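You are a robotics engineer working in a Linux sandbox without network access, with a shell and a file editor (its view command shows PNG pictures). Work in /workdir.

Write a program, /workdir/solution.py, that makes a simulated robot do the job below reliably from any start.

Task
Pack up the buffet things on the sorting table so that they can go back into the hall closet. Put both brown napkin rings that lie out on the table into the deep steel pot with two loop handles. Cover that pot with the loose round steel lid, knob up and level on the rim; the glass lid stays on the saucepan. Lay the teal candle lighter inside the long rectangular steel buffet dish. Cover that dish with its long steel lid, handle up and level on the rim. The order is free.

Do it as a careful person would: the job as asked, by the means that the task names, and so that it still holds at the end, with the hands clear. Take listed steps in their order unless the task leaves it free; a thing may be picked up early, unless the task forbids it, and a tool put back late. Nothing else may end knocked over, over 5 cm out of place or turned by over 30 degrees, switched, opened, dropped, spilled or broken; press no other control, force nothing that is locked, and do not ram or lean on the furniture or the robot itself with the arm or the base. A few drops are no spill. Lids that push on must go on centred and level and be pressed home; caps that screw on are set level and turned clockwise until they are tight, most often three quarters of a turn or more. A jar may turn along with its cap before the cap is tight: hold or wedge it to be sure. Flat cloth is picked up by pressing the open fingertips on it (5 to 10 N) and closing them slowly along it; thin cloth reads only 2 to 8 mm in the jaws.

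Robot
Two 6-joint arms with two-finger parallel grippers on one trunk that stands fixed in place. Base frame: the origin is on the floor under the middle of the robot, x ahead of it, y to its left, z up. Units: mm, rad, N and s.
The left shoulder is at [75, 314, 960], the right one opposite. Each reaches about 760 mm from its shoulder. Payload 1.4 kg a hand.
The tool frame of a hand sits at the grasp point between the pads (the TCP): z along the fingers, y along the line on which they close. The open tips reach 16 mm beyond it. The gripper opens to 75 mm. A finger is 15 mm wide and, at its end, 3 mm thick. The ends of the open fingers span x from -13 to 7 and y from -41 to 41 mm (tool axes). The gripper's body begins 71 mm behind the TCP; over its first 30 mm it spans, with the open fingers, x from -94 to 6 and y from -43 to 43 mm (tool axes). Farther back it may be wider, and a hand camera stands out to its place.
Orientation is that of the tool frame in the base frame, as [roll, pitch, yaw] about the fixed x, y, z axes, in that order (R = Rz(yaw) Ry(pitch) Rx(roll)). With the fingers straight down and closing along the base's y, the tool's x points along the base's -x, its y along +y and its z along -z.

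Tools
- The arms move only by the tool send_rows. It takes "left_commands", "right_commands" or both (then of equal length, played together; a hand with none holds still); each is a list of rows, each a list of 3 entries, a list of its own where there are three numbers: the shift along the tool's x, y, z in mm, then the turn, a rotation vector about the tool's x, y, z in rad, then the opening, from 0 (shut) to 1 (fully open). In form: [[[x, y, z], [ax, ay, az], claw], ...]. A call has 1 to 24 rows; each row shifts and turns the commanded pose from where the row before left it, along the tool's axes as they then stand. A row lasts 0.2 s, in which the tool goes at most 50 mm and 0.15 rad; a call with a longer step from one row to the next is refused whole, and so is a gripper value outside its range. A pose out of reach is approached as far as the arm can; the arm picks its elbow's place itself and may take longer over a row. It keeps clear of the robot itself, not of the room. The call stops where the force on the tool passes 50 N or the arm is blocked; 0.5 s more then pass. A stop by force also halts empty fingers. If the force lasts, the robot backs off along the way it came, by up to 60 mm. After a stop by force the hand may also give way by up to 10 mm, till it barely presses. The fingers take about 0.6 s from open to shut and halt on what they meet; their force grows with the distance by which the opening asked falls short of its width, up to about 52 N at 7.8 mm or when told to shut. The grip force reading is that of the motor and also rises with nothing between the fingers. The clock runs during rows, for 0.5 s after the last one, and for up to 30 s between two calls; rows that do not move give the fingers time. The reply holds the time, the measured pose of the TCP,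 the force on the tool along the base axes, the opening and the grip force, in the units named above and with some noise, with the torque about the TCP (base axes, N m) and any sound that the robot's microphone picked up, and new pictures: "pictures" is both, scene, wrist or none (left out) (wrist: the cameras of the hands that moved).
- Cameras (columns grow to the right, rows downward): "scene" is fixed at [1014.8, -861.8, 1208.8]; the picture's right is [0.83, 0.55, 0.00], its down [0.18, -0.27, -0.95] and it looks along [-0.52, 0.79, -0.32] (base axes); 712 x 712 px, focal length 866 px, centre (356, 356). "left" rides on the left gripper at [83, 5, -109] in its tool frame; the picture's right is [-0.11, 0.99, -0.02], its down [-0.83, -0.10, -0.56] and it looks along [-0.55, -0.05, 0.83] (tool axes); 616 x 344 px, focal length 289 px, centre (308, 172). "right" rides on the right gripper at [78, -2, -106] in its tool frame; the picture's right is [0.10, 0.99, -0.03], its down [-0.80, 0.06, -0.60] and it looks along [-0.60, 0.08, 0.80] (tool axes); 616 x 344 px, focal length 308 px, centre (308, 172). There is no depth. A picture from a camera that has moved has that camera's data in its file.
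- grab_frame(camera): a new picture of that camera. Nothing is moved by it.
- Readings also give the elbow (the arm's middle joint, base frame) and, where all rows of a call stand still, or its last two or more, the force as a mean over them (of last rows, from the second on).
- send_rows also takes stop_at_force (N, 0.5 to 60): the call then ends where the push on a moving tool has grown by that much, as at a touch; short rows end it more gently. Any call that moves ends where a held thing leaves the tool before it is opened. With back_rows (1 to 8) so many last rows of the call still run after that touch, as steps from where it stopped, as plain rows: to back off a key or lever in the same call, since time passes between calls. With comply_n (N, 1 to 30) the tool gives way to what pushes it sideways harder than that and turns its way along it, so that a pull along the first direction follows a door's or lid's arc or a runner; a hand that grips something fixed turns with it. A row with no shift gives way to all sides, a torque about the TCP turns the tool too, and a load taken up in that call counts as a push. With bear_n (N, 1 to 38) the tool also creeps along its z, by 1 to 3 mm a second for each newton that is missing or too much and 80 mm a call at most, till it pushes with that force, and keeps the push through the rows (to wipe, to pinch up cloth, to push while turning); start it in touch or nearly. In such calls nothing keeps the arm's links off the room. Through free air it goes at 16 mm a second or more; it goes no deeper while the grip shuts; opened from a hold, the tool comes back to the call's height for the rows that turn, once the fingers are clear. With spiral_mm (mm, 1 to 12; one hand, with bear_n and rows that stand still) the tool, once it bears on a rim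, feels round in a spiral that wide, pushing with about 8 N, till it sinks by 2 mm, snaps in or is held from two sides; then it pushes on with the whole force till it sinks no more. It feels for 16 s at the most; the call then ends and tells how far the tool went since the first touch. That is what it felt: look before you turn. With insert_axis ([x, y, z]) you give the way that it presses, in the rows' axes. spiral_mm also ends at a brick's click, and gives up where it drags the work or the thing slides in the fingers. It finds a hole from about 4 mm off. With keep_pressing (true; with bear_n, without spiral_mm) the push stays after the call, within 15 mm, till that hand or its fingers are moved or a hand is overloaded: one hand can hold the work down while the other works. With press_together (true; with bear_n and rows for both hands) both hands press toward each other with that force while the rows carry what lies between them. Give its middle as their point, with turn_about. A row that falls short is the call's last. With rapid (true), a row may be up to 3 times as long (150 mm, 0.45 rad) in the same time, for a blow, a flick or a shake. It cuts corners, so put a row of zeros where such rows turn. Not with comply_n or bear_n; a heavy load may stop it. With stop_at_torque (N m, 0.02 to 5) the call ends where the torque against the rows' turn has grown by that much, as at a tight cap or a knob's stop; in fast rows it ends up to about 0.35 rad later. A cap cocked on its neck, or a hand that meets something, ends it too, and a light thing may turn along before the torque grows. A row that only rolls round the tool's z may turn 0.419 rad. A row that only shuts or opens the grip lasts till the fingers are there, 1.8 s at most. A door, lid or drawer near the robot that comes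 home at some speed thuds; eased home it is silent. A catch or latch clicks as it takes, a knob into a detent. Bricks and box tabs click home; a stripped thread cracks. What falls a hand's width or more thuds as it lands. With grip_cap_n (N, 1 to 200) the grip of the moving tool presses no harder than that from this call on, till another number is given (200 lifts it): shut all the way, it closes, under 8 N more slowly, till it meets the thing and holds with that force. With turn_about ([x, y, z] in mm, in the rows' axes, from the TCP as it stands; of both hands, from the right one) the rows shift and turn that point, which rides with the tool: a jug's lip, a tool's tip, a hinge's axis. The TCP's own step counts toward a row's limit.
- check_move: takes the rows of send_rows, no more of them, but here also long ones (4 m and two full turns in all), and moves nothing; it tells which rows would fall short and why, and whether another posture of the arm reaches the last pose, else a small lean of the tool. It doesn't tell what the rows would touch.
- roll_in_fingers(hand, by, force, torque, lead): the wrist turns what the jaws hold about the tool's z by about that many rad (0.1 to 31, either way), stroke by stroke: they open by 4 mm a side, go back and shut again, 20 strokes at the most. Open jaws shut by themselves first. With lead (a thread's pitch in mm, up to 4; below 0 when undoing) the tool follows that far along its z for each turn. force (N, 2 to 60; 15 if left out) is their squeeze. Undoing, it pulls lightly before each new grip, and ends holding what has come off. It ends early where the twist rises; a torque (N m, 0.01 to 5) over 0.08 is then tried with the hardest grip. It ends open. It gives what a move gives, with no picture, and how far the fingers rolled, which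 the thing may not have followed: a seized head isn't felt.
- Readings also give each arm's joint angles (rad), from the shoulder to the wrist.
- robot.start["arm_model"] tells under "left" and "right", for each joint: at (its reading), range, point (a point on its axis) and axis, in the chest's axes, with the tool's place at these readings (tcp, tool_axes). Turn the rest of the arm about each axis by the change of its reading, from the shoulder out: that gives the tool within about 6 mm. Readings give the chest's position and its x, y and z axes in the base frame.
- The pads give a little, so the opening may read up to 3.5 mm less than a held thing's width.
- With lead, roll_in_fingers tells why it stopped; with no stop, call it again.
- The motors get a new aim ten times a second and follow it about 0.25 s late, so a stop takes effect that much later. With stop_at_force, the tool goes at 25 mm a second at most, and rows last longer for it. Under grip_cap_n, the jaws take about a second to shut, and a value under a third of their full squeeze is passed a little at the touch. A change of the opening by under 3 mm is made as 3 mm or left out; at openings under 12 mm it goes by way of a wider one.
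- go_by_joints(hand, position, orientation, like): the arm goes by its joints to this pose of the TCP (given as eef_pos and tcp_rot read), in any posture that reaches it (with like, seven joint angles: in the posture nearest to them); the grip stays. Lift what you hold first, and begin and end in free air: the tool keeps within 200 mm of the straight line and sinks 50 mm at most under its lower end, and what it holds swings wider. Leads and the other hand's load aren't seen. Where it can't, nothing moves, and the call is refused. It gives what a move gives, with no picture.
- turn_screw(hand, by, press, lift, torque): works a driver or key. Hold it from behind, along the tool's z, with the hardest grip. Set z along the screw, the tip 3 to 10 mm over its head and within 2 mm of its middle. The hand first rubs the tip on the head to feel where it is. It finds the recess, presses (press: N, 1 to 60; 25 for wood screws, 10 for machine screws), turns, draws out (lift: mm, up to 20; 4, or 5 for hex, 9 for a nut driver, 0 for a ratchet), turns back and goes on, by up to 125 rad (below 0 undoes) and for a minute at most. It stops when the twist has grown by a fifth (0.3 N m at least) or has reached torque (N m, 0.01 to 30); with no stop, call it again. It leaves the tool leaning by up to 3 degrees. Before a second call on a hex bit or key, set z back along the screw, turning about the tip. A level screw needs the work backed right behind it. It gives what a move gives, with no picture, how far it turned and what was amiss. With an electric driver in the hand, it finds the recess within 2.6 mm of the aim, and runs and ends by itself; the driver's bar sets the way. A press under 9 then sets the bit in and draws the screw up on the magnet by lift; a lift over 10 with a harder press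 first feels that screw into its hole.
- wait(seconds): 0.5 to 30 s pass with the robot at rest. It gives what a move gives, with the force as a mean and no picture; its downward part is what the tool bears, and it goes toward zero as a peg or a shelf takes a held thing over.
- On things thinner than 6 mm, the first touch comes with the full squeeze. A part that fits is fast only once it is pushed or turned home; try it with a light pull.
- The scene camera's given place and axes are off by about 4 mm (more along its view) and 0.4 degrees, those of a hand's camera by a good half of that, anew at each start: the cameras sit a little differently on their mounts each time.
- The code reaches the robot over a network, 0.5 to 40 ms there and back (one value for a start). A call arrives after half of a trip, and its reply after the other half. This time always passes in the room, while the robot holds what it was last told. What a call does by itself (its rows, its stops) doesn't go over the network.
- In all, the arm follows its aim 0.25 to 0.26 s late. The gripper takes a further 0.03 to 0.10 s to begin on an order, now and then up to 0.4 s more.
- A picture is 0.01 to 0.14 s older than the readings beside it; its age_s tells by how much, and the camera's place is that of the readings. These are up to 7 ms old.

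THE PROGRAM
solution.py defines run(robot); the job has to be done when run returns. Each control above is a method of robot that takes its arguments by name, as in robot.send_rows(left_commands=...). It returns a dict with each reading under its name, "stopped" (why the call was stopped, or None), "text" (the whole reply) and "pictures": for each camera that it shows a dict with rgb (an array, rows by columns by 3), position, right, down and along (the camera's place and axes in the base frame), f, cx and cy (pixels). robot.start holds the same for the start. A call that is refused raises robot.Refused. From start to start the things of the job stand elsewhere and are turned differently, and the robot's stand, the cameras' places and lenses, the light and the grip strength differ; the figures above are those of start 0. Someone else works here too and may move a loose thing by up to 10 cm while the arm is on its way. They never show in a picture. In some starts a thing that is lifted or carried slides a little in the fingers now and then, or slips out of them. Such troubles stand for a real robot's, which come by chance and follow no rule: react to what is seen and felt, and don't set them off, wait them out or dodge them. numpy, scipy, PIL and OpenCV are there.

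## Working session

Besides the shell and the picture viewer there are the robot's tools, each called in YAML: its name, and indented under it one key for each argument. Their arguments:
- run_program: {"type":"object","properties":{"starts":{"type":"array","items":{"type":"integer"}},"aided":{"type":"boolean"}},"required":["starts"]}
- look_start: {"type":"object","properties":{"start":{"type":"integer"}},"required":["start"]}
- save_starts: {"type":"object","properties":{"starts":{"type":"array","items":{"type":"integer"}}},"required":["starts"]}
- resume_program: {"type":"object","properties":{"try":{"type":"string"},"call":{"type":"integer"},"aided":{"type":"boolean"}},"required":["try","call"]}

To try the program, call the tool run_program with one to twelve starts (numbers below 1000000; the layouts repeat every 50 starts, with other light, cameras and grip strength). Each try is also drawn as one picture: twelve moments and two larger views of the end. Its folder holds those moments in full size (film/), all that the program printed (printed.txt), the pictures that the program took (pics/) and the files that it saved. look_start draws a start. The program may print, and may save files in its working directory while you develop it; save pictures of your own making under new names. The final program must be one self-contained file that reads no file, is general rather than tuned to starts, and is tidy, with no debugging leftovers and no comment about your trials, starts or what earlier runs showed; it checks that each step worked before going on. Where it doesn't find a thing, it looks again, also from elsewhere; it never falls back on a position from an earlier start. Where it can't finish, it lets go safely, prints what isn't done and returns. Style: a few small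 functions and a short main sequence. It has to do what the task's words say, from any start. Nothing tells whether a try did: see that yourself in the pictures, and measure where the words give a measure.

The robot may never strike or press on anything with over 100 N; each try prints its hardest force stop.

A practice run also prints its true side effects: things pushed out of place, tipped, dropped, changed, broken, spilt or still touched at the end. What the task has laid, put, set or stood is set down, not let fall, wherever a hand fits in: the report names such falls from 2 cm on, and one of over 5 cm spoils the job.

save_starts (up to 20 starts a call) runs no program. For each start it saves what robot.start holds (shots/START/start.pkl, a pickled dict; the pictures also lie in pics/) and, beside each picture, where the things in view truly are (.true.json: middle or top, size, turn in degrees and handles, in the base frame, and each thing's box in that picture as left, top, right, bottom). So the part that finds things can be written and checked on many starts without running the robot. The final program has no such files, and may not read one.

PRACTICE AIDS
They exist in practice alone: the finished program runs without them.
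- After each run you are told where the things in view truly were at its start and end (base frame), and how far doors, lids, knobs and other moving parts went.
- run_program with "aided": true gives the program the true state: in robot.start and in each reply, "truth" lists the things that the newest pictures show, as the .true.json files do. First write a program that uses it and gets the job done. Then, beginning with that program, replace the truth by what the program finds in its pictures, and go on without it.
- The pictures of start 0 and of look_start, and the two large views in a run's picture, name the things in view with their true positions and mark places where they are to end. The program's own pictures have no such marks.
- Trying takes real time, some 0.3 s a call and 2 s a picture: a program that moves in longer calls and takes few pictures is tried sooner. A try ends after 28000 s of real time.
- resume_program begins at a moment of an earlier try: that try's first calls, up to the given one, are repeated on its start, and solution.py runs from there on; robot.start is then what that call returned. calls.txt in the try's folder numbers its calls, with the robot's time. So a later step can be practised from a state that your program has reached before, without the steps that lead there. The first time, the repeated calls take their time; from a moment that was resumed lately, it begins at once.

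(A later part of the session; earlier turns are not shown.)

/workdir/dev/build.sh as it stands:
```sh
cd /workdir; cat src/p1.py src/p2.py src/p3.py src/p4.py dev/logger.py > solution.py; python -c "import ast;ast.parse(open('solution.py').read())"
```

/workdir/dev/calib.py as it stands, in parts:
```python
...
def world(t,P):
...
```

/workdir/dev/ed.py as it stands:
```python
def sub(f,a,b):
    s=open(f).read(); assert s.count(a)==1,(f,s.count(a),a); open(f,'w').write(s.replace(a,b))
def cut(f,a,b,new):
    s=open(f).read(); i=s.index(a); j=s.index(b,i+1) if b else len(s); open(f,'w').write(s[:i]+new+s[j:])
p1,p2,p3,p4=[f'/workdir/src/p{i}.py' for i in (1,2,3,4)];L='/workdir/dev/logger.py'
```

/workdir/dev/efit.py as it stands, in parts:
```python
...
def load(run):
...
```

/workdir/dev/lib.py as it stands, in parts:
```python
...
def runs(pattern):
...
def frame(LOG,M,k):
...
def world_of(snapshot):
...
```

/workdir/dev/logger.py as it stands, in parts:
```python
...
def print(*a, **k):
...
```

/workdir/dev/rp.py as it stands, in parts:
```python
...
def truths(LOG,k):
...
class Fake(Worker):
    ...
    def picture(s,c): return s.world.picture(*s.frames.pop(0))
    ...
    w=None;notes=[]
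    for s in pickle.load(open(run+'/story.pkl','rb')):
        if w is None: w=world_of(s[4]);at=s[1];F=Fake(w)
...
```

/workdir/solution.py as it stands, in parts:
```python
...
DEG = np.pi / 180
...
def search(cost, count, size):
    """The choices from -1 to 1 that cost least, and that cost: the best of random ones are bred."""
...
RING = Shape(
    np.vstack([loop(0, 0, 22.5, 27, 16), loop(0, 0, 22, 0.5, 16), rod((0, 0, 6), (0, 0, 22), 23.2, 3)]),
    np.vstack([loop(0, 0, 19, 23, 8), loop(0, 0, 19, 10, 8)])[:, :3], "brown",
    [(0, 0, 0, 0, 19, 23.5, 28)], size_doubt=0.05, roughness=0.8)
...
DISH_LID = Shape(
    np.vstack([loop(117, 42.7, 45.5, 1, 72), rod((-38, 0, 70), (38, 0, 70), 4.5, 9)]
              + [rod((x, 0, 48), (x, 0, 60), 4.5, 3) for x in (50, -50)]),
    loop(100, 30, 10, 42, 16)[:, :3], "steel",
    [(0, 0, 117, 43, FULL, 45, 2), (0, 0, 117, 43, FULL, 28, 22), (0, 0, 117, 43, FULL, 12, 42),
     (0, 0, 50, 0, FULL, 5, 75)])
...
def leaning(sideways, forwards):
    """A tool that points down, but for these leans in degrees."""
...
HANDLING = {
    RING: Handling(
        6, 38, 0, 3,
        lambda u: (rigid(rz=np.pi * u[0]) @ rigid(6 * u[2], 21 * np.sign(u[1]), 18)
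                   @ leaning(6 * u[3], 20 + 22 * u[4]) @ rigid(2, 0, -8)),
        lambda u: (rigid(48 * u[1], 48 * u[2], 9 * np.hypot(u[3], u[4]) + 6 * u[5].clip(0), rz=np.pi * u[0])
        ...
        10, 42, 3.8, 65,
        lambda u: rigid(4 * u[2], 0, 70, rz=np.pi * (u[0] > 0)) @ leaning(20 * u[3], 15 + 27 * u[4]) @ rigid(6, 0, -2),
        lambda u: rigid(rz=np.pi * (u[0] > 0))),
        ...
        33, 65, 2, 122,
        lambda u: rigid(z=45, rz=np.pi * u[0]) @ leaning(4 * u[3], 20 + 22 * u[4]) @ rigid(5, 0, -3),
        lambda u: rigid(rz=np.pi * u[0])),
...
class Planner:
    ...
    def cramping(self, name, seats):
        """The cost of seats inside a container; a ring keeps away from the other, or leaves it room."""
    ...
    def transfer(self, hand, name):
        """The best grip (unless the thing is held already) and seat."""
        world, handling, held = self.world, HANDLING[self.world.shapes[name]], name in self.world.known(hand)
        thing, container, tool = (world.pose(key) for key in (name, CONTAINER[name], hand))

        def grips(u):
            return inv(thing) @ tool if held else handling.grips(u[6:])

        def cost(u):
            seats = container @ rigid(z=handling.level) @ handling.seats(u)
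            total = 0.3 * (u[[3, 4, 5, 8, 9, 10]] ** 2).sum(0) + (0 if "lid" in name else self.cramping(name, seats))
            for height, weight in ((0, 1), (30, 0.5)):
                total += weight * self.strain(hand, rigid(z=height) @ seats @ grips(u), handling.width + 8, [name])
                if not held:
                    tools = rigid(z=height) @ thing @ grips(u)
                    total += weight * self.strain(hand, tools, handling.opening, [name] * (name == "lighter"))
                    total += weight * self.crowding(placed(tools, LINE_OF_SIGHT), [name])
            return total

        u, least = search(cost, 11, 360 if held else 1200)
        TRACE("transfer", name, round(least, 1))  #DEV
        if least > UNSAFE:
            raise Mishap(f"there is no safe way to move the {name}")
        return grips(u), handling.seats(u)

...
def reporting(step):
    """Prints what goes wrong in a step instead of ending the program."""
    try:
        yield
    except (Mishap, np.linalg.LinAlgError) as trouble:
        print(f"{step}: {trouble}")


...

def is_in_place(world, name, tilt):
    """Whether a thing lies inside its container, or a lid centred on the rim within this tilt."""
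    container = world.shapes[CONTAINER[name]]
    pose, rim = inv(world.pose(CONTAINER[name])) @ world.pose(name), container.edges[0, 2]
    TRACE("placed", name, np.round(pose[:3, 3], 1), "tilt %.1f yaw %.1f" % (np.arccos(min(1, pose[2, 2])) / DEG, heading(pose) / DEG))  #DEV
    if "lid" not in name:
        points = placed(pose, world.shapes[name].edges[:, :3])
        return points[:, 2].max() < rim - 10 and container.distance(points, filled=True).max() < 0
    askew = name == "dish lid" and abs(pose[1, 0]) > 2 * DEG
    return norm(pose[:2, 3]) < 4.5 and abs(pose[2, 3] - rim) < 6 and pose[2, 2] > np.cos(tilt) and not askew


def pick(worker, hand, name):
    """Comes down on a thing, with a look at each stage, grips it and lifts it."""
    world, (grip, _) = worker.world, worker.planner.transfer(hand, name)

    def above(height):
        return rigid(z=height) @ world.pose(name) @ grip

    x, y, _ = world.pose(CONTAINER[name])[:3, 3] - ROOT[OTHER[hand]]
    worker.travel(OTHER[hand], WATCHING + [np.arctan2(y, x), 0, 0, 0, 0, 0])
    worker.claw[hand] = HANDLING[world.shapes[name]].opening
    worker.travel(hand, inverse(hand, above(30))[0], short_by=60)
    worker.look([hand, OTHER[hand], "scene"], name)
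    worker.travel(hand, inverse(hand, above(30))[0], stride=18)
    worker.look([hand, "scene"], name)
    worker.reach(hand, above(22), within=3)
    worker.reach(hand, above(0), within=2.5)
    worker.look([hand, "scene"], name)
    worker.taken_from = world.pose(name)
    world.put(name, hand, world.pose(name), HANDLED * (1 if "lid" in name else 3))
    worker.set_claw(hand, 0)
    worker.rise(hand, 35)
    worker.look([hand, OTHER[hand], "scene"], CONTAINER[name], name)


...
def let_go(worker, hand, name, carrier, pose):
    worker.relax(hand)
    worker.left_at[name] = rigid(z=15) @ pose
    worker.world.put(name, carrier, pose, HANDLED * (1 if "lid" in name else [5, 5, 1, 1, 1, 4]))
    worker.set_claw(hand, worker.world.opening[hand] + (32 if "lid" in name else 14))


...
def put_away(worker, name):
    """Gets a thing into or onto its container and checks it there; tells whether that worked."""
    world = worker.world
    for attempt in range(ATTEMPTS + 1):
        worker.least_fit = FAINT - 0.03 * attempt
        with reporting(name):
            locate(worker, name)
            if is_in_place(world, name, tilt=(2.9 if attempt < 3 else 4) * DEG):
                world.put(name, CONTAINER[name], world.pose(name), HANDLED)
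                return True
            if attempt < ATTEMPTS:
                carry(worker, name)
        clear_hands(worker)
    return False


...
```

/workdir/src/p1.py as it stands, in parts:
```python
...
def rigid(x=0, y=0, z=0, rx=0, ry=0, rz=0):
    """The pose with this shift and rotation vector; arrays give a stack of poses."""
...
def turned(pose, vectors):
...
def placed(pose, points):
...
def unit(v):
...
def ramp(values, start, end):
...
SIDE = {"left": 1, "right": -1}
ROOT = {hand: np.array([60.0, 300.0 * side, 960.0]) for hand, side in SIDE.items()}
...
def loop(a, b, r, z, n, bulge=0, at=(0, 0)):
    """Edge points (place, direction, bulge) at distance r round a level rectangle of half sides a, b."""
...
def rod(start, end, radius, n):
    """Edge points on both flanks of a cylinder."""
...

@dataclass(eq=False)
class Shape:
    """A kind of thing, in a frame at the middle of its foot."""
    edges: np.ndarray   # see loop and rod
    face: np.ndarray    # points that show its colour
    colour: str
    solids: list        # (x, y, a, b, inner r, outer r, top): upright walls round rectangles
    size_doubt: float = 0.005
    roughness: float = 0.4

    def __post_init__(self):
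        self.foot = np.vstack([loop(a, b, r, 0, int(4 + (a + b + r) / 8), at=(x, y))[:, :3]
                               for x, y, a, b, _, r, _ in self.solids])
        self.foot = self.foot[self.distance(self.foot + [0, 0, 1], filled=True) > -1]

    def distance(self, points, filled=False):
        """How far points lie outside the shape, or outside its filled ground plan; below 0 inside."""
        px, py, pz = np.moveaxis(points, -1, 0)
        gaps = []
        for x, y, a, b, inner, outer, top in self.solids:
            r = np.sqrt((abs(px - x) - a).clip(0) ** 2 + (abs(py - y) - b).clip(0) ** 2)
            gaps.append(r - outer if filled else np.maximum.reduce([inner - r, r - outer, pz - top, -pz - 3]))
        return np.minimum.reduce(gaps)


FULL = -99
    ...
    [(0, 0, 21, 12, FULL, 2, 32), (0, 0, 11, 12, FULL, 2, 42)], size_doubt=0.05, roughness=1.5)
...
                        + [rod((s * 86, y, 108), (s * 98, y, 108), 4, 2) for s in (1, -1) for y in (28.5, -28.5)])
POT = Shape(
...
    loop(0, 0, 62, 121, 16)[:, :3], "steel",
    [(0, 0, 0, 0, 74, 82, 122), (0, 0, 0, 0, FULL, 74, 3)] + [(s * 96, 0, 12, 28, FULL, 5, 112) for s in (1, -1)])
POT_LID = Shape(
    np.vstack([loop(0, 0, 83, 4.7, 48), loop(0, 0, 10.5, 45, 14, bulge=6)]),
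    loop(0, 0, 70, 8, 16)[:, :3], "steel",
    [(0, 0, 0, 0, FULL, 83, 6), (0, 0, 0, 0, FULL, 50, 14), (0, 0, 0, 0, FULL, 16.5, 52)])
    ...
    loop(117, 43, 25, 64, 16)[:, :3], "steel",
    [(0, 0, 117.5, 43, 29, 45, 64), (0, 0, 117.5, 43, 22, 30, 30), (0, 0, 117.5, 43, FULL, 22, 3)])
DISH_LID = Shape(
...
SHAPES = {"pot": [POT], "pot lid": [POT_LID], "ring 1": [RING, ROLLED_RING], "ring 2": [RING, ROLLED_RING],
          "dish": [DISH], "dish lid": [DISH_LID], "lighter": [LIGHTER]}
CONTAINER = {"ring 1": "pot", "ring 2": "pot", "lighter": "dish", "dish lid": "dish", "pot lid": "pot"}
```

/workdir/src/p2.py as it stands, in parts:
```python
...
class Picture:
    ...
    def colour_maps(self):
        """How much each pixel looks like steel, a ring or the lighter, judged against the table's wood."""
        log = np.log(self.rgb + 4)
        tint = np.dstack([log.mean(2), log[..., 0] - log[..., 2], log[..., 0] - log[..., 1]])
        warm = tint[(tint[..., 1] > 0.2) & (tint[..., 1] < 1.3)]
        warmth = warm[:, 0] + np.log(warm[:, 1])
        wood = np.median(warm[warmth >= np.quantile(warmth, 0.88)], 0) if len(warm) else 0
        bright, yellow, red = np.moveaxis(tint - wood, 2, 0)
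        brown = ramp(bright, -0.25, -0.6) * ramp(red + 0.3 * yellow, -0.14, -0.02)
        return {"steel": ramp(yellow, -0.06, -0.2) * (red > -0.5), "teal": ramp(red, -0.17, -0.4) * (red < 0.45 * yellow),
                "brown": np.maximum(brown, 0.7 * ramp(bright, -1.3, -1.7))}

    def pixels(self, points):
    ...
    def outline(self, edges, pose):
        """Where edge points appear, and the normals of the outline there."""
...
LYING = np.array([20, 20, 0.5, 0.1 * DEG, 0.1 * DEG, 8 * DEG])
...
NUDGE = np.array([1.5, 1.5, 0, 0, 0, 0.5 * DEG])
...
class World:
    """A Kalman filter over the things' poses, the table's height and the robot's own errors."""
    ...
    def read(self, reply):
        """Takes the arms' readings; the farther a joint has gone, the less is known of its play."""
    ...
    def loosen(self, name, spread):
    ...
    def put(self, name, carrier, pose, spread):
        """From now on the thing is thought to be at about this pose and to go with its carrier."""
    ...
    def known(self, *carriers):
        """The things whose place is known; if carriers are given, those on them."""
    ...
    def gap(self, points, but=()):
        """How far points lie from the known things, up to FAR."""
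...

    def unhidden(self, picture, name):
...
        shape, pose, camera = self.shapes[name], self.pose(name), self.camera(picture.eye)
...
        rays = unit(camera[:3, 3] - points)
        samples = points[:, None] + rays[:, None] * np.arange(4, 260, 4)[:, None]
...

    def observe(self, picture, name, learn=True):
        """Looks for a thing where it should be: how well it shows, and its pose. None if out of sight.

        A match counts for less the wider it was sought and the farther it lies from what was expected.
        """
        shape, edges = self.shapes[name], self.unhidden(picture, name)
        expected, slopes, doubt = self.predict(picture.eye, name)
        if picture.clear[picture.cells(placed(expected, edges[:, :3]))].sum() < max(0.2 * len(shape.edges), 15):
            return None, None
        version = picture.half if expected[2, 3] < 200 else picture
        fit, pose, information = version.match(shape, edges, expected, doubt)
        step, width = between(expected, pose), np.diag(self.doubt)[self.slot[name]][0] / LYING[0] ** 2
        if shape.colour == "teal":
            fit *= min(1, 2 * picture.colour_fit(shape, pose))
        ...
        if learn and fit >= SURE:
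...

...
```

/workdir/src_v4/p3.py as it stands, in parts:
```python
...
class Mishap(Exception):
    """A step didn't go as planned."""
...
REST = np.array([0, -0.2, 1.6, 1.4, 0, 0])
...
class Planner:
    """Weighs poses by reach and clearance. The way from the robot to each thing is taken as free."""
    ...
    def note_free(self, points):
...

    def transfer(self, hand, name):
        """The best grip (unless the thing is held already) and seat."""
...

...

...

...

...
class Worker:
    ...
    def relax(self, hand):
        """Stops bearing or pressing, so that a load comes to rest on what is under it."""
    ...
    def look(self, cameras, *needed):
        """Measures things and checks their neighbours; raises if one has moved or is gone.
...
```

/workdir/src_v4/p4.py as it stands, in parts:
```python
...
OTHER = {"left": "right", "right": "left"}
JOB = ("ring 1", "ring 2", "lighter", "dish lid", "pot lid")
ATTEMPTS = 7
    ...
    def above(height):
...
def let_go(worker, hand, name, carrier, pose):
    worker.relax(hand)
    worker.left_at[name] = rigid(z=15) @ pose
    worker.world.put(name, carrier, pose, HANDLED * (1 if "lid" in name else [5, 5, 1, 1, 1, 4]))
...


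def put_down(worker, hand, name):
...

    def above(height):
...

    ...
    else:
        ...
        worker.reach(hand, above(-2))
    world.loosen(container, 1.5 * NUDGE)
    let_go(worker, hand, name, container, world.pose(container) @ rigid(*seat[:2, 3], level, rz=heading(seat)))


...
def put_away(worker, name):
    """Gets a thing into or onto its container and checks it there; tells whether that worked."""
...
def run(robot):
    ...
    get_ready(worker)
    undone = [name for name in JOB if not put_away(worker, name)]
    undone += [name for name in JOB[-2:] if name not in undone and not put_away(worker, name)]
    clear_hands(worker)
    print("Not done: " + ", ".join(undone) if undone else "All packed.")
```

View /workdir/dev/m1.png

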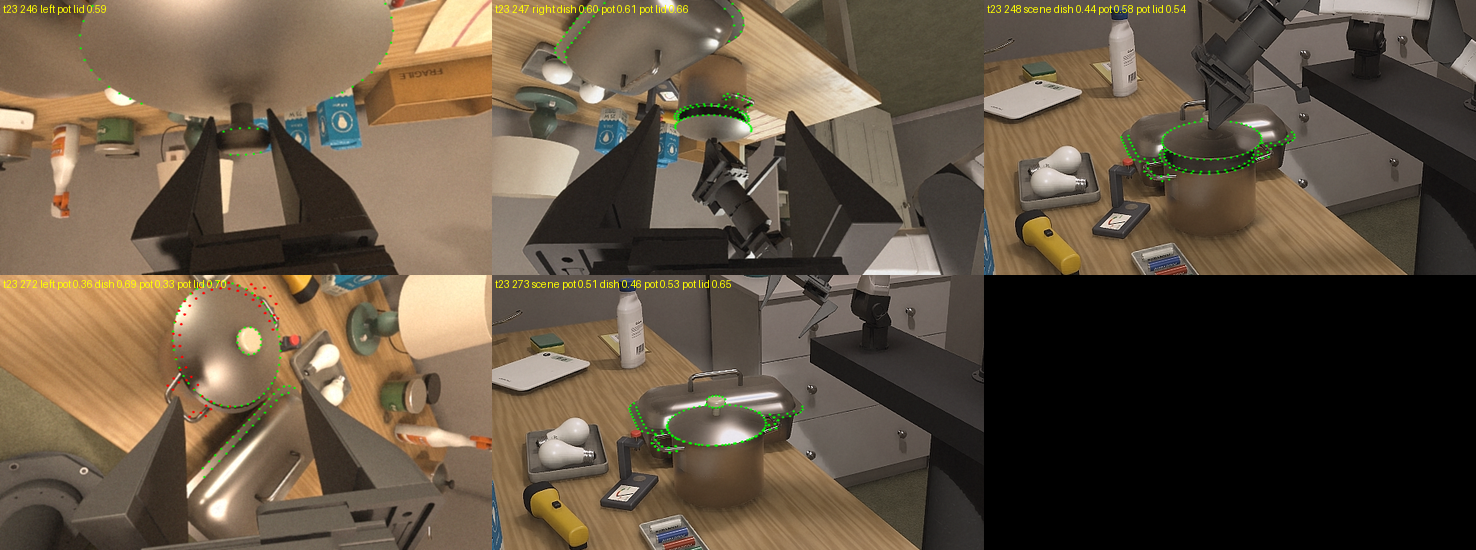

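```bash
cd /workdir/dev && grep -c POT_HANDLES ../src/p1.py; python - <<'E'
from ed import *
cut(p1,'POT = Shape(','    loop(0, 0, 62, 121, 16)','''POT_HANDLES = np.vstack([rod((s * 108, -15, 108), (s * 108, 15, 108), 4, 3) for s in (1, -1)]
                        + [rod((s * 86, y, 108), (s * 98, y, 108), 4, 2) for s in (1, -1) for y in (28.5, -28.5)])
POT = Shape(
    np.vstack([loop(0, 0, 83, 121, 36), loop(0, 0, 75.5, 121.5, 36), rod((0, 0, 20), (0, 0, 95), 76, 5), POT_HANDLES]),
''')
cut(p2,'    def unhidden(','    def observe(','''    def unhidden(self, picture, name):
        """The thing's edge points that aren't hidden or seen end on. A covered pot is told by its handles."""
        shape, pose, camera = self.shapes[name], self.pose(name), self.camera(picture.eye)
        edges = POT_HANDLES if "pot lid" in self.known(name) else shape.edges
        points = placed(camera, picture.outline(edges, inv(camera) @ pose)[0])
        rays = unit(camera[:3, 3] - points)
        samples = points[:, None] + rays[:, None] * np.arange(4, 260, 4)[:, None]
        own = shape.distance(placed(inv(pose), samples)).min(1) + 2.5 * (edges[:, 6] > 0)
        end_on = abs((rays * turned(pose, edges[:, 3:6])).sum(1)) > 0.975
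        return edges[(np.minimum(self.gap(samples, but=[name]).min(1), own) > 0) & ~end_on]

''')
E
cat > pl.py <<'E'
"""lid-on-container check from the recorded beliefs: estimated against true offset"""
from lib import *
from rp import truths,Fake
import lib
name=sys.argv[2];c=CONTAINER[name];E=[];N=[]
lib.TRACE=lambda kind,*a: N.append(a[1]) if kind=='measure' and a[0]==c else None
for run,LOG,M in runs(sys.argv[1]):
    o=[];S=[s for s in pickle.load(open(run+'/story.pkl','rb'))];fresh=False
    for s in S:
        if s[0]=='put': fresh=fresh or (s[2]==name and s[3]==c and not s[6]);continue
        _,k,cams,needed,snap=s
        if needed!=(name,) or snap['things'][name][0]!=c or not fresh: continue
        fresh=False;w=world_of(snap);F=Fake(w);F.frames=[frame(LOG,M,k+i) for i in range(len(cams))];T=truths(LOG,k+1)
        try: F.look(cams,name)
        except Mishap as e: o.append(str(e));continue
        t=np.subtract(T[name][0]['centre'],T[c][0]['centre'])[:2];e=(w.pose(name)-w.pose(c))[:2,3];E.append(norm(t-e))
        if norm(t)>2.5 or E[-1]>2 or not N[-1]: o.append('%d true %s est %s %s'%(k,t,e.round(1),N[-1]))
    if o: print(run[-3:],*o)
print(len(E),'mean %.1f'%np.mean(E),np.sort(E)[-5:])
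E
python pl.py '01[1567]_start*' 'pot lid' > /tmp/pl.txt &
cat > env.py <<'E'
from lib import *
import lib
C=[];lib.TRACE=lambda kind,*a: C.append(a[1]) if kind=='transfer' else None
base={'pot':(540,100,0),'ring 1':(480,300,0),'pot lid':(520,480,0),'dish':(560,-110,0),'lighter':(500,-280,0),'dish lid':(540,-460,0)}
for name,moved,hand in(('ring 1','ring 1','left'),('ring 1','pot','left'),('pot lid','pot','left'),('pot lid','pot lid','left'),('lighter','lighter','right'),('lighter','dish','right'),('dish lid','dish','right'),('dish lid','dish lid','right')):
    o=[]
    for d in(300,340,380,600,630,650,670,690,710,740):
        w=World();w.joints=dict.fromkeys(SIDE,REST);P=Planner(w)
        for n,(x,y,a) in base.items():
            if n==moved: x=60+np.sqrt(d*d-(y-ROOT[hand][1])**2)
            w.put(n,'table',rigid(x,y,798,rz=a),LYING);P.note_free(placed(w.pose(n),w.shapes[n].foot))
        try: P.transfer(hand,name)
        except Mishap: pass
        o.append('%d:%.0f'%(d,C[-1]))
    print(name,'|',moved,*o)
E
python env.py; wait; cat /tmp/pl.txt
```

```text
0
ring 1 | ring 1 300:7 340:7 380:7 600:8 630:12 650:14 670:25 690:65 710:149 740:376
ring 1 | pot 300:7 340:8 380:7 600:15 630:20 650:19 670:17 690:28 710:31 740:40
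pot lid | pot 300:0 340:0 380:0 600:1 630:29 650:93 670:198 690:344 710:531 740:893
pot lid | pot lid 300:0 340:0 380:0 600:1 630:1 650:2 670:28 690:101 710:219 740:485
lighter | lighter 300:7 340:7 380:7 600:12 630:14 650:14 670:15 690:18 710:59 740:208
lighter | dish 300:7 340:7 380:7 600:9 630:11 650:12 670:13 690:14 710:14 740:15
dish lid | dish 300:1 340:1 380:1 600:2 630:5 650:13 670:47 690:125 710:248 740:517
dish lid | dish lid 300:1 340:1 380:1 600:2 630:2 650:4 670:14 690:57 710:147 740:371
t50 299 true [ 0. -1.] est [-0.  -0.2] {}
t51 274 true [0. 0.] est [ 0.8 -0.2] {}
t57 349 true [-1.  0.] est [ 0.5 -0.3] {}
t66 251 true [0. 0.] est [ 0.2 -0.2] {}
t67 285 true [1. 0.] est [-0.1 -0.2] {}
t69 270 true [ 0. -1.] est [-0.3 -0.3] {}
t56 256 true [-1. -1.] est [0.1 0.1] {}
t58 280 true [ 0. -1.] est [ 0.  -0.7] {}
t59 259 true [ 2. -3.] est [ 1.1 -1. ] {}
t60 254 true [ 0. -1.] est [-0.2 -0.3] {}
t62 254 true [0. 0.] est [ 0.3 -0.3] {}
t65 263 true [1. 1.] est [0.6 0.6] {}
102 282 true [1. 0.] est [ 0.4 -0.1] {}
103 261 true [0. 0.] est [0.2 0.5] {}
104 279 true [0. 0.] est [-0.2 -0.3] {}
105 251 true [0. 0.] est [-0.4 -0.2] {}
107 274 true [0. 0.] est [ 0.2 -0.1] {}
111 255 true [0. 0.] est [-0.1 -0.3] {}
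113 279 true [ 0. -1.] est [0.6 0.1] {}
118 253 true [ 0. -1.] est [ 0.5 -0.3] {}
t20 250 true [0. 0.] est [-0.1 -0.5] {}
t21 248 true [0. 0.] est [-0.8 -0.2] {}
t22 255 true [0. 0.] est [-0.1  0.3] {}
t23 264 true [5. 9.] est [1.1 1.6] {}
t24 255 true [0. 1.] est [ 0.  -0.1] {}
t25 256 true [-1.  3.] est [-0.2  1.5] {} 302 true [ 0. -1.] est [ 0.1 -0.2] {}
t26 250 true [-1. -1.] est [-0.   0.4] {}
t27 250 true [0. 1.] est [ 0.4 -0.3] {}
t28 276 true [0. 0.] est [-0.2 -0.4] {}
t29 281 true [2. 4.] est [0.3 1.4] {} 365 true [ 0. -1.] est [ 0.1 -0.4] {}
32 mean 1.1 [1.68 1.72 2.21 3.11 8.32]
```

```bash
cd /workdir/dev && python - <<'E'
from ed import *
cut(p1,'POT_HANDLES = np','    loop(0, 0, 62, 121, 16)','''POT = Shape(
    np.vstack([loop(0, 0, 83, 121, 36), loop(0, 0, 75.5, 121.5, 36), rod((0, 0, 20), (0, 0, 95), 76, 5),
               pot_handles(2)]),
''')
sub(p1,'''@dataclass(eq=False)
class Shape:''','''def pot_handles(n):
    return np.vstack([rod((s * 108, -15, 108), (s * 108, 15, 108), 4, n + 1) for s in (1, -1)]
                     + [rod((s * 86, y, 108), (s * 98, y, 108), 4, n) for s in (1, -1) for y in (28.5, -28.5)])


@dataclass(eq=False)
class Shape:''')
sub(p2,'POT_HANDLES if','pot_handles(4) if')
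E
python pl.py '01[1567]_start*' 'dish lid' > /tmp/pl2.txt & python pl.py '01[1567]_start*' 'pot lid' | sed 's/np.float64(\(....\)[0-9]*)/\1/g'; wait; sed 's/np.float64(\(....\)[0-9]*)/\1/g' /tmp/pl2.txt
```

```text
t67 285 true [1. 0.] est [-0.1 -1.8] {'scene': 0.61, 'left': 0.63}
t59 259 true [ 2. -3.] est [ 1.2 -3.1] {'scene': 0.58, 'left': 0.69}
t65 263 true [1. 1.] est [1.5 2.9] {'left': 0.64, 'scene': 0.59}
102 282 true [1. 0.] est [-2.6 -3.6] {'left': 0.53, 'scene': 0.58}
t23 264 true [5. 9.] est [4.7 5.1] {'scene': 0.47, 'left': 0.64}
t25 256 true [-1.  3.] est [-0.   3.9] {'left': 0.69, 'scene': 0.58}
t27 250 true [0. 1.] est [ 0.5 -1.5] {'scene': 0.56, 'left': 0.63}
t29 281 true [2. 4.] est [2.6 4.8] {'left': 0.55, 'scene': 0.49}
32 mean 1.2 [2.01 2.08 2.53 3.9  5.08]
t67 208 true [ 0. -2.] est [0.9 0. ] {'right': 0.73}
t56 210 true [-3. -2.] est [0.5 0.3] {'right': 0.7}
t59 212 true [-2. -1.] est [0.5 0. ] {'right': 0.77}
t62 209 true [1. 2.] est [ 0.1 -0.1] {'right': 0.63}
103 215 true [-3. -1.] est [ 0.3 -0.2] {'right': 0.72}
104 234 true [-2. -2.] est [-0.  -0.3] {'right': 0.7}
105 206 true [-1. -1.] est [1.1 0. ] {'right': 0.72, 'scene': 0.8}
111 210 true [-2. -1.] est [-0.1 -0.2] {'right': 0.74}
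118 208 true [-1. -2.] est [ 0.2 -0.2] {'right': 0.75}
t20 204 true [-6.  1.] est [0.5 0.1] {'right': 0.71}
t21 203 true [-2. -1.] est [-0. -0.] {'right': 0.71}
t25 208 true [-1. -3.] est [0.3 0.3] {'right': 0.73}
t26 204 true [-3.  0.] est [-0.2 -0.1] {'right': 0.72}
t27 205 true [-2. -2.] est [ 0.3 -0.3] {'right': 0.77}
t28 208 true [-2. -4.] est [ 0.6 -0.2] {'right': 0.72}
t29 207 true [-2.  1.] est [ 0.1 -0.2] {'right': 0.8} 323 true [-1. -3.] est [ 0.1 -0.2] {'right': 0.75}
31 mean 2.0 [3.4  3.54 4.19 4.59 6.54]
```

```bash
cd /workdir/dev && python - <<'E'
from ed import *
sub(p1,'''    roughness: float = 0.4
''','''    roughness: float = 0.4
    covered: np.ndarray = None  # the edges of a container that can't be mistaken for those of its lid
''')
sub(p1,'''for s in (1, -1)])
POT_LID''','''for s in (1, -1)],
    covered=pot_handles(4))
POT_LID''')
sub(p1,'(0, 0, 117.5, 43, FULL, 22, 3)])','(0, 0, 117.5, 43, FULL, 22, 3)],\n    covered=loop(119.7, 44.8, 18.5, 2, 80))')
sub(p2,'pot_handles(4) if "pot lid" in self.known(name)','shape.covered if name + " lid" in self.known(name)')
sub(p2," A covered pot is told by its handles.","")
sub('pl.py','F=Fake(w);','F=Fake(w);w.loosen(name,[5.6,5.6,0,0,0,0]);')
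sub('pl.py','if norm(t)>2.5 or E[-1]>2 or not N[-1]:','if norm(t)>3.5 or E[-1]>2.5 or norm(e)>3.5 or (c=="dish" and N[-1]):')
E
python pl.py '01[1567]_start*' 'dish lid' > /tmp/pl2.txt & python pl.py '01[1567]_start*' 'pot lid' | sed 's/np.float64(\(....\)[0-9]*)/\1/g'; wait; sed 's/np.float64(\(....\)[0-9]*)/\1/g' /tmp/pl2.txt
```

```text
t59 259 true [ 2. -3.] est [ 1.3 -3.9] {'scene': 0.55, 'left': 0.68}
t62 254 true [0. 0.] est [-0.7 -3.5] {'scene': 0.61}
t65 263 true [1. 1.] est [1.8 4.3] {'left': 0.62, 'scene': 0.59}
103 261 true [0. 0.] est [-0.6 -2.6] {'scene': 0.53, 'left': 0.68}
t23 264 true [5. 9.] est [5.2 6.5] {'scene': 0.47, 'left': 0.65}
t25 256 true [-1.  3.] est [0.  4.2] {'left': 0.69, 'scene': 0.57}
t27 250 true [0. 1.] est [ 0.4 -2. ] {'scene': 0.56, 'left': 0.65}
t29 281 true [2. 4.] est [2.9 5.6] {'left': 0.55, 'scene': 0.51}
32 mean 1.5 [2.51 2.65 3.04 3.41 3.58]
t69 225 true [0. 1.] est [-1.9 -1.1] {}
t56 210 true [-3. -2.] est [-1.4  0.4] {}
104 234 true [-2. -2.] est [0.3 1.2] {}
105 206 true [-1. -1.] est [ 1.6 -4. ] {}
107 227 true [0. 0.] est [1.1 2.7] {}
118 208 true [-1. -2.] est [-0.8  1.4] {}
t20 204 true [-6.  1.] est [-0.9 -3.3] {}
t25 208 true [-1. -3.] est [ 0.2 -0.4] {}
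t27 205 true [-2. -2.] est [-1.   0.3] {}
t28 208 true [-2. -4.] est [-1.9 -1. ] {}
31 mean 2.0 [2.99 3.39 3.91 4.04 6.68]
```

```bash
cd /workdir && python dev/tr.py 017_start20 dish dlid; awk -F'[][ ]' '$2>=184 && $2<=201' runs/017_start20/trace.txt | grep -v "route\|chk" | cut -c1-170; cd dev; sed 's/F=Fake(w);w.loosen/F=Fake(w);w.state[w.slot[c]][:2]+=[10,7];w.loosen/' pl.py > pl_shift.py; python pl_shift.py '017_start*' 'dish lid'
```

```text
017_start20
  dlid 59:518,-427,841/176/0 182:519,-427,841/176/0 183:517,-427,876/177/0 187:525,-164,941/175/0 191:527,-133,924/176/0 195:525,-130,918/176/0 196:522,-130,906/176/0 197:519,-131,906/176/0
  dish 59:525,-132,835/-4/0
[186 324s]    measure dish {'right': 0.57, 'left': 0.64, 'scene': 0.75} [1.95, 1.93, 1.94, 1.88, 1.84, 1.87] [1.2, 1.5, 0.6]
[186 324s] LOOK dish True  true-est [-3.9 -7.5 -3.9] yaw -1.3 tilt 0/0.1
[186 324s]    measure dish lid {'right': 0.83, 'left': 0.67, 'scene': 0.65} [2.13] [0.5, 0.5, 1.1]
[186 324s] LOOK dish lid True  true-est [-9.2 -9.3 -4.1] yaw -0.7 tilt 0/0.4
[186 324s] transfer dish lid 0.0
[187 331s] sent right [509.8, -164.5, 974.3] lag [5.7 2.2 8.8] [ 0.1 -0.8 -0.4 -1.2 -0.2 -0.1] F [-9.2, -3.4, -8.7] open 9.4 
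[187 331s]   miss [0.3 0.7 1.3] [ 0.2  0.  -0.3  0.1 -0.5 -0.2] of 303
[190 331s]    measure dish {'left': 0.66, 'scene': 0.63} [1.28] [0.3, 0.6]
[190 331s] LOOK dish True  true-est [-4.2 -7.2 -3.7] yaw -1.3 tilt 0/0.1
[190 331s]    measure dish lid {'left': 0.54, 'scene': 0.67, 'right': 0.62} [1.81, 1.81, 1.8, 1.72, 1.81, 1.72] [0.8, 8.7, 0.5]
[190 331s] LOOK dish lid True  true-est [-4.3 -5.7 -3.9] yaw -1.7 tilt 0/0.6
[190 331s] transfer dish lid 0.0
[191 336s] sent right [510.5, -133.7, 958.0] lag [6.  2.5 7.1] [ 0.1 -0.3 -0.9 -0.8 -0.4 -0.3] F [2.2, 0.3, -1.3] open 9.4 
[191 336s]   miss [-0.5  0.1 -2.1] [ 0.  -0.6  1.6 -1.1  0.1  0.2] of 52
[194 336s]    measure dish {'left': 0.67, 'scene': 0.69} [1.36] [0.2, 0.0]
[194 336s] LOOK dish True  true-est [-4.3 -5.5 -3.1] yaw -1.1 tilt 0/0.1
[194 336s]    measure dish lid {'scene': 0.61, 'right': 0.72, 'left': 0.54} [1.84, 1.84, 1.86, 1.83, 1.79, 1.82] [8.9, 0.7, 0.6]
[194 336s] LOOK dish lid True  true-est [-3.3 -5.1 -2.8] yaw -1.3 tilt 0/0.6
[195 339s] sent right [510.3, -132.3, 951.4] lag [ 5.   2.2 21.1] [ 0.1 -2.8  0.6 -1.7 -0.3 -0.2] F [9.6, 3.6, -0.7] open 9.4 
[195 339s]   miss [ 1.1  0.7 -0.4] [ 0.   0.9 -1.5  0.9 -0.1 -0.1] of 6
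[196 340s] sent right [509.5, -133.9, 938.5] lag [ 5.7  3.1 20.5] [ 0.2 -2.8  0.7 -1.9 -0.3 -0.1] F [7.9, 2.7, -0.9] open 9.4 
[196 340s]   miss [-0.3 -0.9  1.1] [-0.1 -0.1 -0.1  0.2  0.2  0.1] of 14
[197 342s] sent right [507.0, -135.1, 938.0] lag [2.5 1.2 0.5] [ 0.   0.5 -0.9  0.1  0.1  0.1] F [2.0, -0.1, -0.1] open 9.4 
[198 343s] sent right [508.6, -134.2, 940.1] lag [ 0.9  0.3 -1.6] [ 0.1  0.4 -0.3 -0.  -0.2  0. ] F [-5.1, -2.0, -2.3] open 41.5 
[199 346s] sent left [306.8, 290.6, 1077.6] lag [0.4 2.3 0.1] [ 0.5  0.4 -0.4  0.3  0.1  0.1] F [0.0, -0.4, -1.7] open 75.0 
[199 346s]   miss [ 1.  -2.5 -0.1] [-0.3  0.2 -0.2 -0.  -0.5 -0.1] of 248
[200 348s] sent right [508.3, -130.8, 972.5] lag [ 0.3 -3.4 -2.3] [-0.4  0.4 -0.3  0.4  0.1  0.3] F [-6.4, -2.2, -4.5] open 41.5 
[200 348s]   miss [ 0.1  4.4 -1.2] [ 0.5  0.4 -0.4 -0.1 -0.3 -0.3] of 35
[201 351s] sent right [284.1, -300.2, 1081.2] lag [-3.7 -0.9 -0. ] [-0.6 -0.5  0.4  0.4  0.6  0.6] F [1.8, -0.1, 2.4] open 41.5 
[201 351s]   miss [-1.4  0.2  1.7] [ 0.1 -0.4 -0.   0.1  0.   0.1] of 309
t20 204 true [-6.  1.] est [-12.1  -3.2] {}
t21 203 true [-2. -1.] est [6.6 3.8] {}
t22 208 true [0. 0.] est [7.  6.3] {}
t23 215 true [-1.  0.] est [-9.1 -1.8] {}
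t24 210 true [-1.  0.] est [-9.6 -3.9] {}
t25 208 true [-1. -3.] est [-7.  -4.6] {}
t26 204 true [-3.  0.] est [-8.3 -6.6] {}
t27 205 true [-2. -2.] est [6.8 5.7] {}
t28 208 true [-2. -4.] est [5.4 4.8] {}
t29 207 true [-2.  1.] est [-8.  -2.8] {} 323 true [-1. -3.] est [-8.2 -5.1] {}
11 mean 8.8 [ 9.42  9.43  9.87 11.48 11.7 ]
```

```bash
cd /workdir/dev && python - <<'E'
from ed import *
sub(p1,'covered=loop(119.7, 44.8, 18.5, 2, 80))','covered=np.empty((0, 7)))')
sub(p4,'HANDLED * (1 if "lid" in name else [5, 5, 1, 1, 1, 4])','HANDLED * ([3, 3, 1, 1, 1, 1] if "lid" in name else [5, 5, 1, 1, 1, 4])')
sub(p4,'def is_in_place(world, name, tilt):','def is_in_place(world, name, slack):')
sub(p4,'or a lid centred on the rim within this tilt.','or a lid centred and level on the rim.')
cut(p4,'    askew = name == "dish lid"','def pick(','''    faults = [norm(pose[:2, 3]) / 5.5, abs(pose[2, 3] - rim) / 6, norm(pose[:2, 2]) / (2.9 * DEG),
              abs(pose[1, 0]) / (2 * DEG) if name == "dish lid" else 0]
    return max(faults) < slack


''')
sub(p4,'tilt=(2.9 if attempt < 3 else 4) * DEG','slack=1 if attempt < 3 else 1.4')
sub(p3,'@ leaning(6 * u[3], 20 + 22 * u[4]) @','@ leaning(6 * u[3], 20 + 22 * u[4] + 6 * u[5].clip(0)) @')
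sub(p3,'''        lambda u: rigid(4 * u[2], 0, 70, rz=np.pi * (u[0] > 0)) @ leaning(20 * u[3], 15 + 27 * u[4]) @ rigid(6, 0, -2),''',
'''        lambda u: (rigid(4 * u[2], 0, 70, rz=np.pi * (u[0] > 0))
                   @ leaning(20 * u[3], 15 + 27 * u[4] + 10 * u[5].clip(0)) @ rigid(6, 0, -2)),''')
sub(p3,'''        lambda u: rigid(z=45, rz=np.pi * u[0]) @ leaning(4 * u[3], 20 + 22 * u[4]) @ rigid(5, 0, -3),''',
'''        lambda u: (rigid(z=45, rz=np.pi * u[0])
                   @ leaning(4 * u[3], 20 + 22 * u[4] + 12 * u[5].clip(0)) @ rigid(5, 0, -3)),''')
sub(p3,'''            total = 0.3 * (u[[3, 4, 5, 8, 9, 10]] ** 2).sum(0) + (0 if "lid" in name else self.cramping(name, seats))
''','''            total = 0.3 * (u[[3, 4, 5, 8, 9, 10]] ** 2).sum(0) + 8 * u[11].clip(0)
            total += 0 if "lid" in name else self.cramping(name, seats)
''')
sub(p3,'search(cost, 11, 360','search(cost, 12, 360')
sub(p3,'except (Mishap, np.linalg.LinAlgError) as trouble','except (Mishap, ValueError) as trouble')
E
python env.py; cat > short.py <<'E'

# ---- practice only: steep grips wherever they are allowed
for _shape in (RING, DISH_LID, POT_LID):
    def _steep(u, grips=HANDLING[_shape].grips):
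        u = u.copy(); u[4] = 1; u[5] = 0.9
        return grips(u)
    HANDLING[_shape].grips = _steep
E
sh build.sh; cat short.py >> ../solution.py
```

```text
ring 1 | ring 1 300:7 340:8 380:7 600:8 630:10 650:14 670:25 690:32 710:74 740:225
ring 1 | pot 300:7 340:8 380:7 600:9 630:14 650:16 670:18 690:27 710:32 740:41
pot lid | pot 300:0 340:0 380:0 600:1 630:5 650:8 670:15 690:53 710:134 740:335
pot lid | pot lid 300:1 340:1 380:0 600:1 630:1 650:2 670:5 690:8 710:25 740:135
lighter | lighter 300:7 340:7 380:7 600:12 630:14 650:14 670:15 690:19 710:59 740:208
lighter | dish 300:7 340:7 380:7 600:10 630:11 650:12 670:13 690:14 710:14 740:15
dish lid | dish 300:1 340:1 380:1 600:2 630:5 650:9 670:13 690:21 710:60 740:202
dish lid | dish lid 300:1 340:1 380:1 600:2 630:2 650:4 670:8 690:12 710:27 740:125
```

run_program:
  starts: [73,109,112]
  aided: true

```text
start 73: the program ran to its end; ended at 476 s after 275 calls; force stops 0; side effects: none; picture: runs/018_start73/film.png
truly, at the start (base frame, mm): napkin ring middle [532.0, 254.0, 812.0], turned 176.0 degrees; napkin ring middle [568.0, 188.0, 812.0], turned 10.0 degrees; pot lid middle [589.0, 437.0, 824.0], turned -62.0 degrees; cooking pot middle [587.0, 62.0, 859.0], turned -1.0 degrees; candle lighter middle [580.0, -265.0, 808.0], turned 0.0 degrees; buffet dish lid middle [560.0, -402.0, 837.0], turned 18.0 degrees; buffet dish middle [558.0, -117.0, 831.0], turned -8.0 degrees; lighter trigger middle [543.0, -273.0, 808.0], slid to -0.0 (shut 0.0, open 8.0); lighter safety catch middle [547.0, -252.0, 821.0], slid to 0.0 (shut 0.0, open 8.0); cream cleanser middle [570.0, -612.0, 901.0], turned 43.0 degrees; cream cleanser flip lid middle [570.0, -613.0, 1009.0], turned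 to -0.0 degrees (shut 0.0, open 150.0); battery middle [774.0, 263.0, 809.0], turned -91.0 degrees; battery middle [773.0, 233.0, 809.0], turned -91.0 degrees; small tray middle [773.0, 217.0, 805.0], turned -91.0 degrees; battery middle [773.0, 203.0, 809.0], turned -91.0 degrees; battery middle [773.0, 173.0, 809.0], turned -91.0 degrees
truly, at the end (base frame, mm): pot lid middle [588.0, 61.0, 945.0], turned -87.0 degrees; cooking pot middle [588.0, 62.0, 859.0], turned -1.0 degrees; buffet dish lid middle [609.0, -149.0, 902.0], turned -9.0 degrees; buffet dish middle [608.0, -150.0, 831.0], turned -8.0 degrees; cream cleanser flip lid middle [570.0, -613.0, 1009.0], turned to -0.0 degrees (shut 0.0, open 150.0)
truly, parts that move: lighter trigger slides from 0 (shut) to 8 (open) mm: -0 at the start, -0 to -0 on the way, -0 at the end; lighter safety catch slides from 0 (shut) to 8 (open) mm: 0 at the start, 0 to 0 on the way, 0 at the end; cream cleanser flip lid turns from 0 (shut) to 150 (open) degrees: -0 at the start, -0 to -0 on the way, -0 at the end; battery tester button slides from 0 (shut) to 8 (open) mm: -0 at the start, -0 to -0 on the way, -0 at the end; flashlight switch slides from 0 (shut) to 12 (open) mm: 0 at the start, 0 to 0 on the way, 0 at the end
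[134] moved dish  true-est [ 5.1  3.5 -3.5] yaw 0.7 tilt 0/0.0
[275] All packed.
[275] cpu 111 mem 499

start 109: the program ran to its end; ended at 452 s after 265 calls; force stops 0; side effects: none; picture: runs/018_start109/film.png
truly, at the start (base frame, mm): napkin ring middle [558.0, 160.0, 810.0], turned -26.0 degrees; napkin ring middle [660.0, 176.0, 810.0], turned -89.0 degrees; pot lid middle [554.0, 316.0, 823.0], turned -14.0 degrees; cooking pot middle [563.0, 30.0, 858.0], turned -12.0 degrees; candle lighter middle [570.0, -338.0, 807.0], turned 1.0 degrees; buffet dish lid middle [516.0, -542.0, 836.0], turned 84.0 degrees; buffet dish middle [588.0, -177.0, 830.0], turned -5.0 degrees; lighter safety catch middle [536.0, -325.0, 820.0], slid to 0.0 (shut 0.0, open 8.0); lighter trigger middle [533.0, -346.0, 807.0], slid to -0.0 (shut 0.0, open 8.0); medicine bottle middle [741.0, -434.0, 865.0], turned -179.0 degrees; lid middle [741.0, -434.0, 927.0], turned -179.0 degrees; forty-five watt bulb middle [828.0, -276.0, 823.0], turned 177.0 degrees; battery middle [800.0, 182.0, 808.0], turned -95.0 degrees; battery middle [798.0, 155.0, 808.0], turned -95.0 degrees; small tray middle [797.0, 140.0, 803.0], turned -95.0 degrees; battery middle [796.0, 128.0, 808.0], turned -95.0 degrees
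truly, at the end (base frame, mm): pot lid middle [565.0, 28.0, 944.0], turned -35.0 degrees; cooking pot middle [564.0, 30.0, 858.0], turned -12.0 degrees; buffet dish lid middle [586.0, -177.0, 901.0], turned 175.0 degrees; buffet dish middle [588.0, -177.0, 830.0], turned -5.0 degrees
truly, parts that move: lighter safety catch slides from 0 (shut) to 8 (open) mm: 0 at the start, 0 to 0 on the way, 0 at the end; lighter trigger slides from 0 (shut) to 8 (open) mm: -0 at the start, -0 to -0 on the way, -0 at the end; battery tester button slides from 0 (shut) to 8 (open) mm: -0 at the start, -0 to -0 on the way, -0 at the end; flashlight switch slides from 0 (shut) to 12 (open) mm: 0 at the start, 0 to 0 on the way, 0 at the end; hundred watt bulb carton lid turns from 0 (shut) to 160 (open) degrees: 0.8 at the start, 0.8 to 0.8 on the way, 0.8 at the end; meter pointer turns from 0 (shut) to 70 (open) degrees: 0 at the start, 0 to 0 on the way, 0 at the end; kitchen scale tare button slides from 0 (shut) to 2 (open) mm: -0 at the start, -0 to -0 on the way, -0 at the end
[265] All packed.
[265] cpu 89 mem 459

start 112: the program ran to its end; ended at 476 s after 263 calls; force stops 0; side effects: none; picture: runs/018_start112/film.png
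truly, at the start (base frame, mm): 
truly, at the end (base frame, mm): pot lid middle [582.0, 98.0, 956.0], turned -21.0 degrees; cooking pot middle [581.0, 100.0, 870.0], turned -17.0 degrees; buffet dish lid middle [597.0, -106.0, 912.0], turned -2.0 degrees; buffet dish middle [597.0, -105.0, 841.0], turned -1.0 degrees; junior shampoo bottle flip lid middle [569.0, -595.0, 1009.0], turned to -0.0 degrees (shut 0.0, open 150.0); junior shampoo bottle middle [569.0, -595.0, 906.0], turned -45.0 degrees
truly, parts that move: lighter safety catch slides from 0 (shut) to 8 (open) mm: 0 at the start, 0 to 0 on the way, 0 at the end; battery tester button slides from 0 (shut) to 8 (open) mm: -0 at the start, -0 to -0 on the way, -0 at the end; flashlight switch slides from 0 (shut) to 12 (open) mm: 0 at the start, 0 to 0 on the way, 0 at the end; junior shampoo bottle flip lid turns from 0 (shut) to 150 (open) degrees: -0 at the start, -0 to -0 on the way, -0 at the end; meter pointer turns from 0 (shut) to 70 (open) degrees: 0 at the start, 0 to 0 on the way, 0 at the end; lighter trigger slides from 0 (shut) to 8 (open) mm: -0 at the start, -0 to -0 on the way, -0 at the end; kitchen scale tare button slides from 0 (shut) to 2 (open) mm: -0 at the start, -0 to -0 on the way, -0 at the end; hundred watt bulb carton lid turns from 0 (shut) to 160 (open) degrees: 0.8 at the start, 0.8 to 0.8 on the way, 0.8 at the end
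[263] All packed.
[263] cpu 108 mem 488
```

```bash
cd /workdir/dev && python fin.py '018_start*'; python - <<'E'
from ed import *
sub(p4,'''    world.loosen(container, 1.5 * NUDGE)
''','''    if (world.pose(hand) - above(0))[2, 3] > 18:
        raise Mishap(f"the {name} was held up on its way down")
    world.loosen(container, 1.5 * NUDGE)
''')
sub(p2,'''        return {"steel": ramp(yellow, -0.06, -0.2) * (red > -0.5), "teal": ramp(red, -0.17, -0.4) * (red < 0.45 * yellow),
''','''        return {"steel": ramp(yellow, -0.06, -0.2) * (red > -0.5),
                "teal": ramp(red, -0.17, -0.4) * (red < 0.45 * yellow),
''')
sub(p4,'''    worker.relax(hand)
    worker.left_at[name]''','''    """Opens the hand round a thing that has come to rest at about this pose."""
    worker.relax(hand)
    worker.left_at[name]''')
sub(p4,'''JOB = ("ring 1", "ring 2", "lighter", "dish lid", "pot lid")''','''CONTENTS, LIDS = ("ring 1", "ring 2", "lighter"), ("dish lid", "pot lid")''')
sub(p4,'''    undone = [name for name in JOB if not put_away(worker, name)]
    undone += [name for name in JOB[-2:] if name not in undone and not put_away(worker, name)]
''','''    undone = [name for name in CONTENTS + LIDS if not put_away(worker, name)]
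    undone += [lid for lid in LIDS if lid not in undone and not put_away(worker, lid)]  # do they still sit well?
''')
E
cat > final.sh <<'E'
cd /workdir; cat src/p1.py src/p2.py src/p3.py src/p4.py | grep -v '#DEV$' > solution.py; python -c "import solution"; rm -rf __pycache__
E
sh final.sh; cd ..; wc -l solution.py; grep -n "TRACE\|true_error\|open(\|truth" solution.py; awk 'length>120{print FILENAME": "FNR": "length}' solution.py; python -m pyflakes solution.py 2>&1 | head; python - <<'E'
import ast,re
s=open('/workdir/solution.py').read();t=ast.parse(s)
for n in ast.walk(t):
    if isinstance(n,(ast.FunctionDef,ast.ClassDef)) and len(re.findall(r'\b'+n.name+r'\b',s))<2: print('unused',n.name)
    if isinstance(n,ast.FunctionDef) and n.end_lineno-n.lineno>22: print('long',n.name,n.end_lineno-n.lineno)
for c in set(re.findall(r'\b[A-Z][A-Z_]{2,}\b',s)):
    if len(re.findall(r'\b'+c+r'\b',s))<2: print('unused',c)
E
rm -rf src_v5; cp -r src src_v5
```

```text
018_start109 [ 29  19 -44]/0 [-21 -24 -44]/0 [ -1 -10 -19]/0 lid tilts [2, 0] F 12 transfer 15.3 route 3.1
018_start112 [-49 -11 -44]/180 [ 13  13 -44]/0 [-14 -20 -18]/0 lid tilts [3, 0] F 13 transfer 31.6 route 4.0
/018_start73 [ 15  17 -43]/180 [-31 -28 -43]/0 [  9   9 -19]/0 lid tilts [2, 0] F 15 transfer 34.5 route 7.4
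1173 solution.py
python3.13: No module named pyflakes
long put_down 24
unused __post_init__
long transfer 23
long route 24
unused BORDER_REPLICATE
unused INTER_LINEAR
unused INTER_AREA
```

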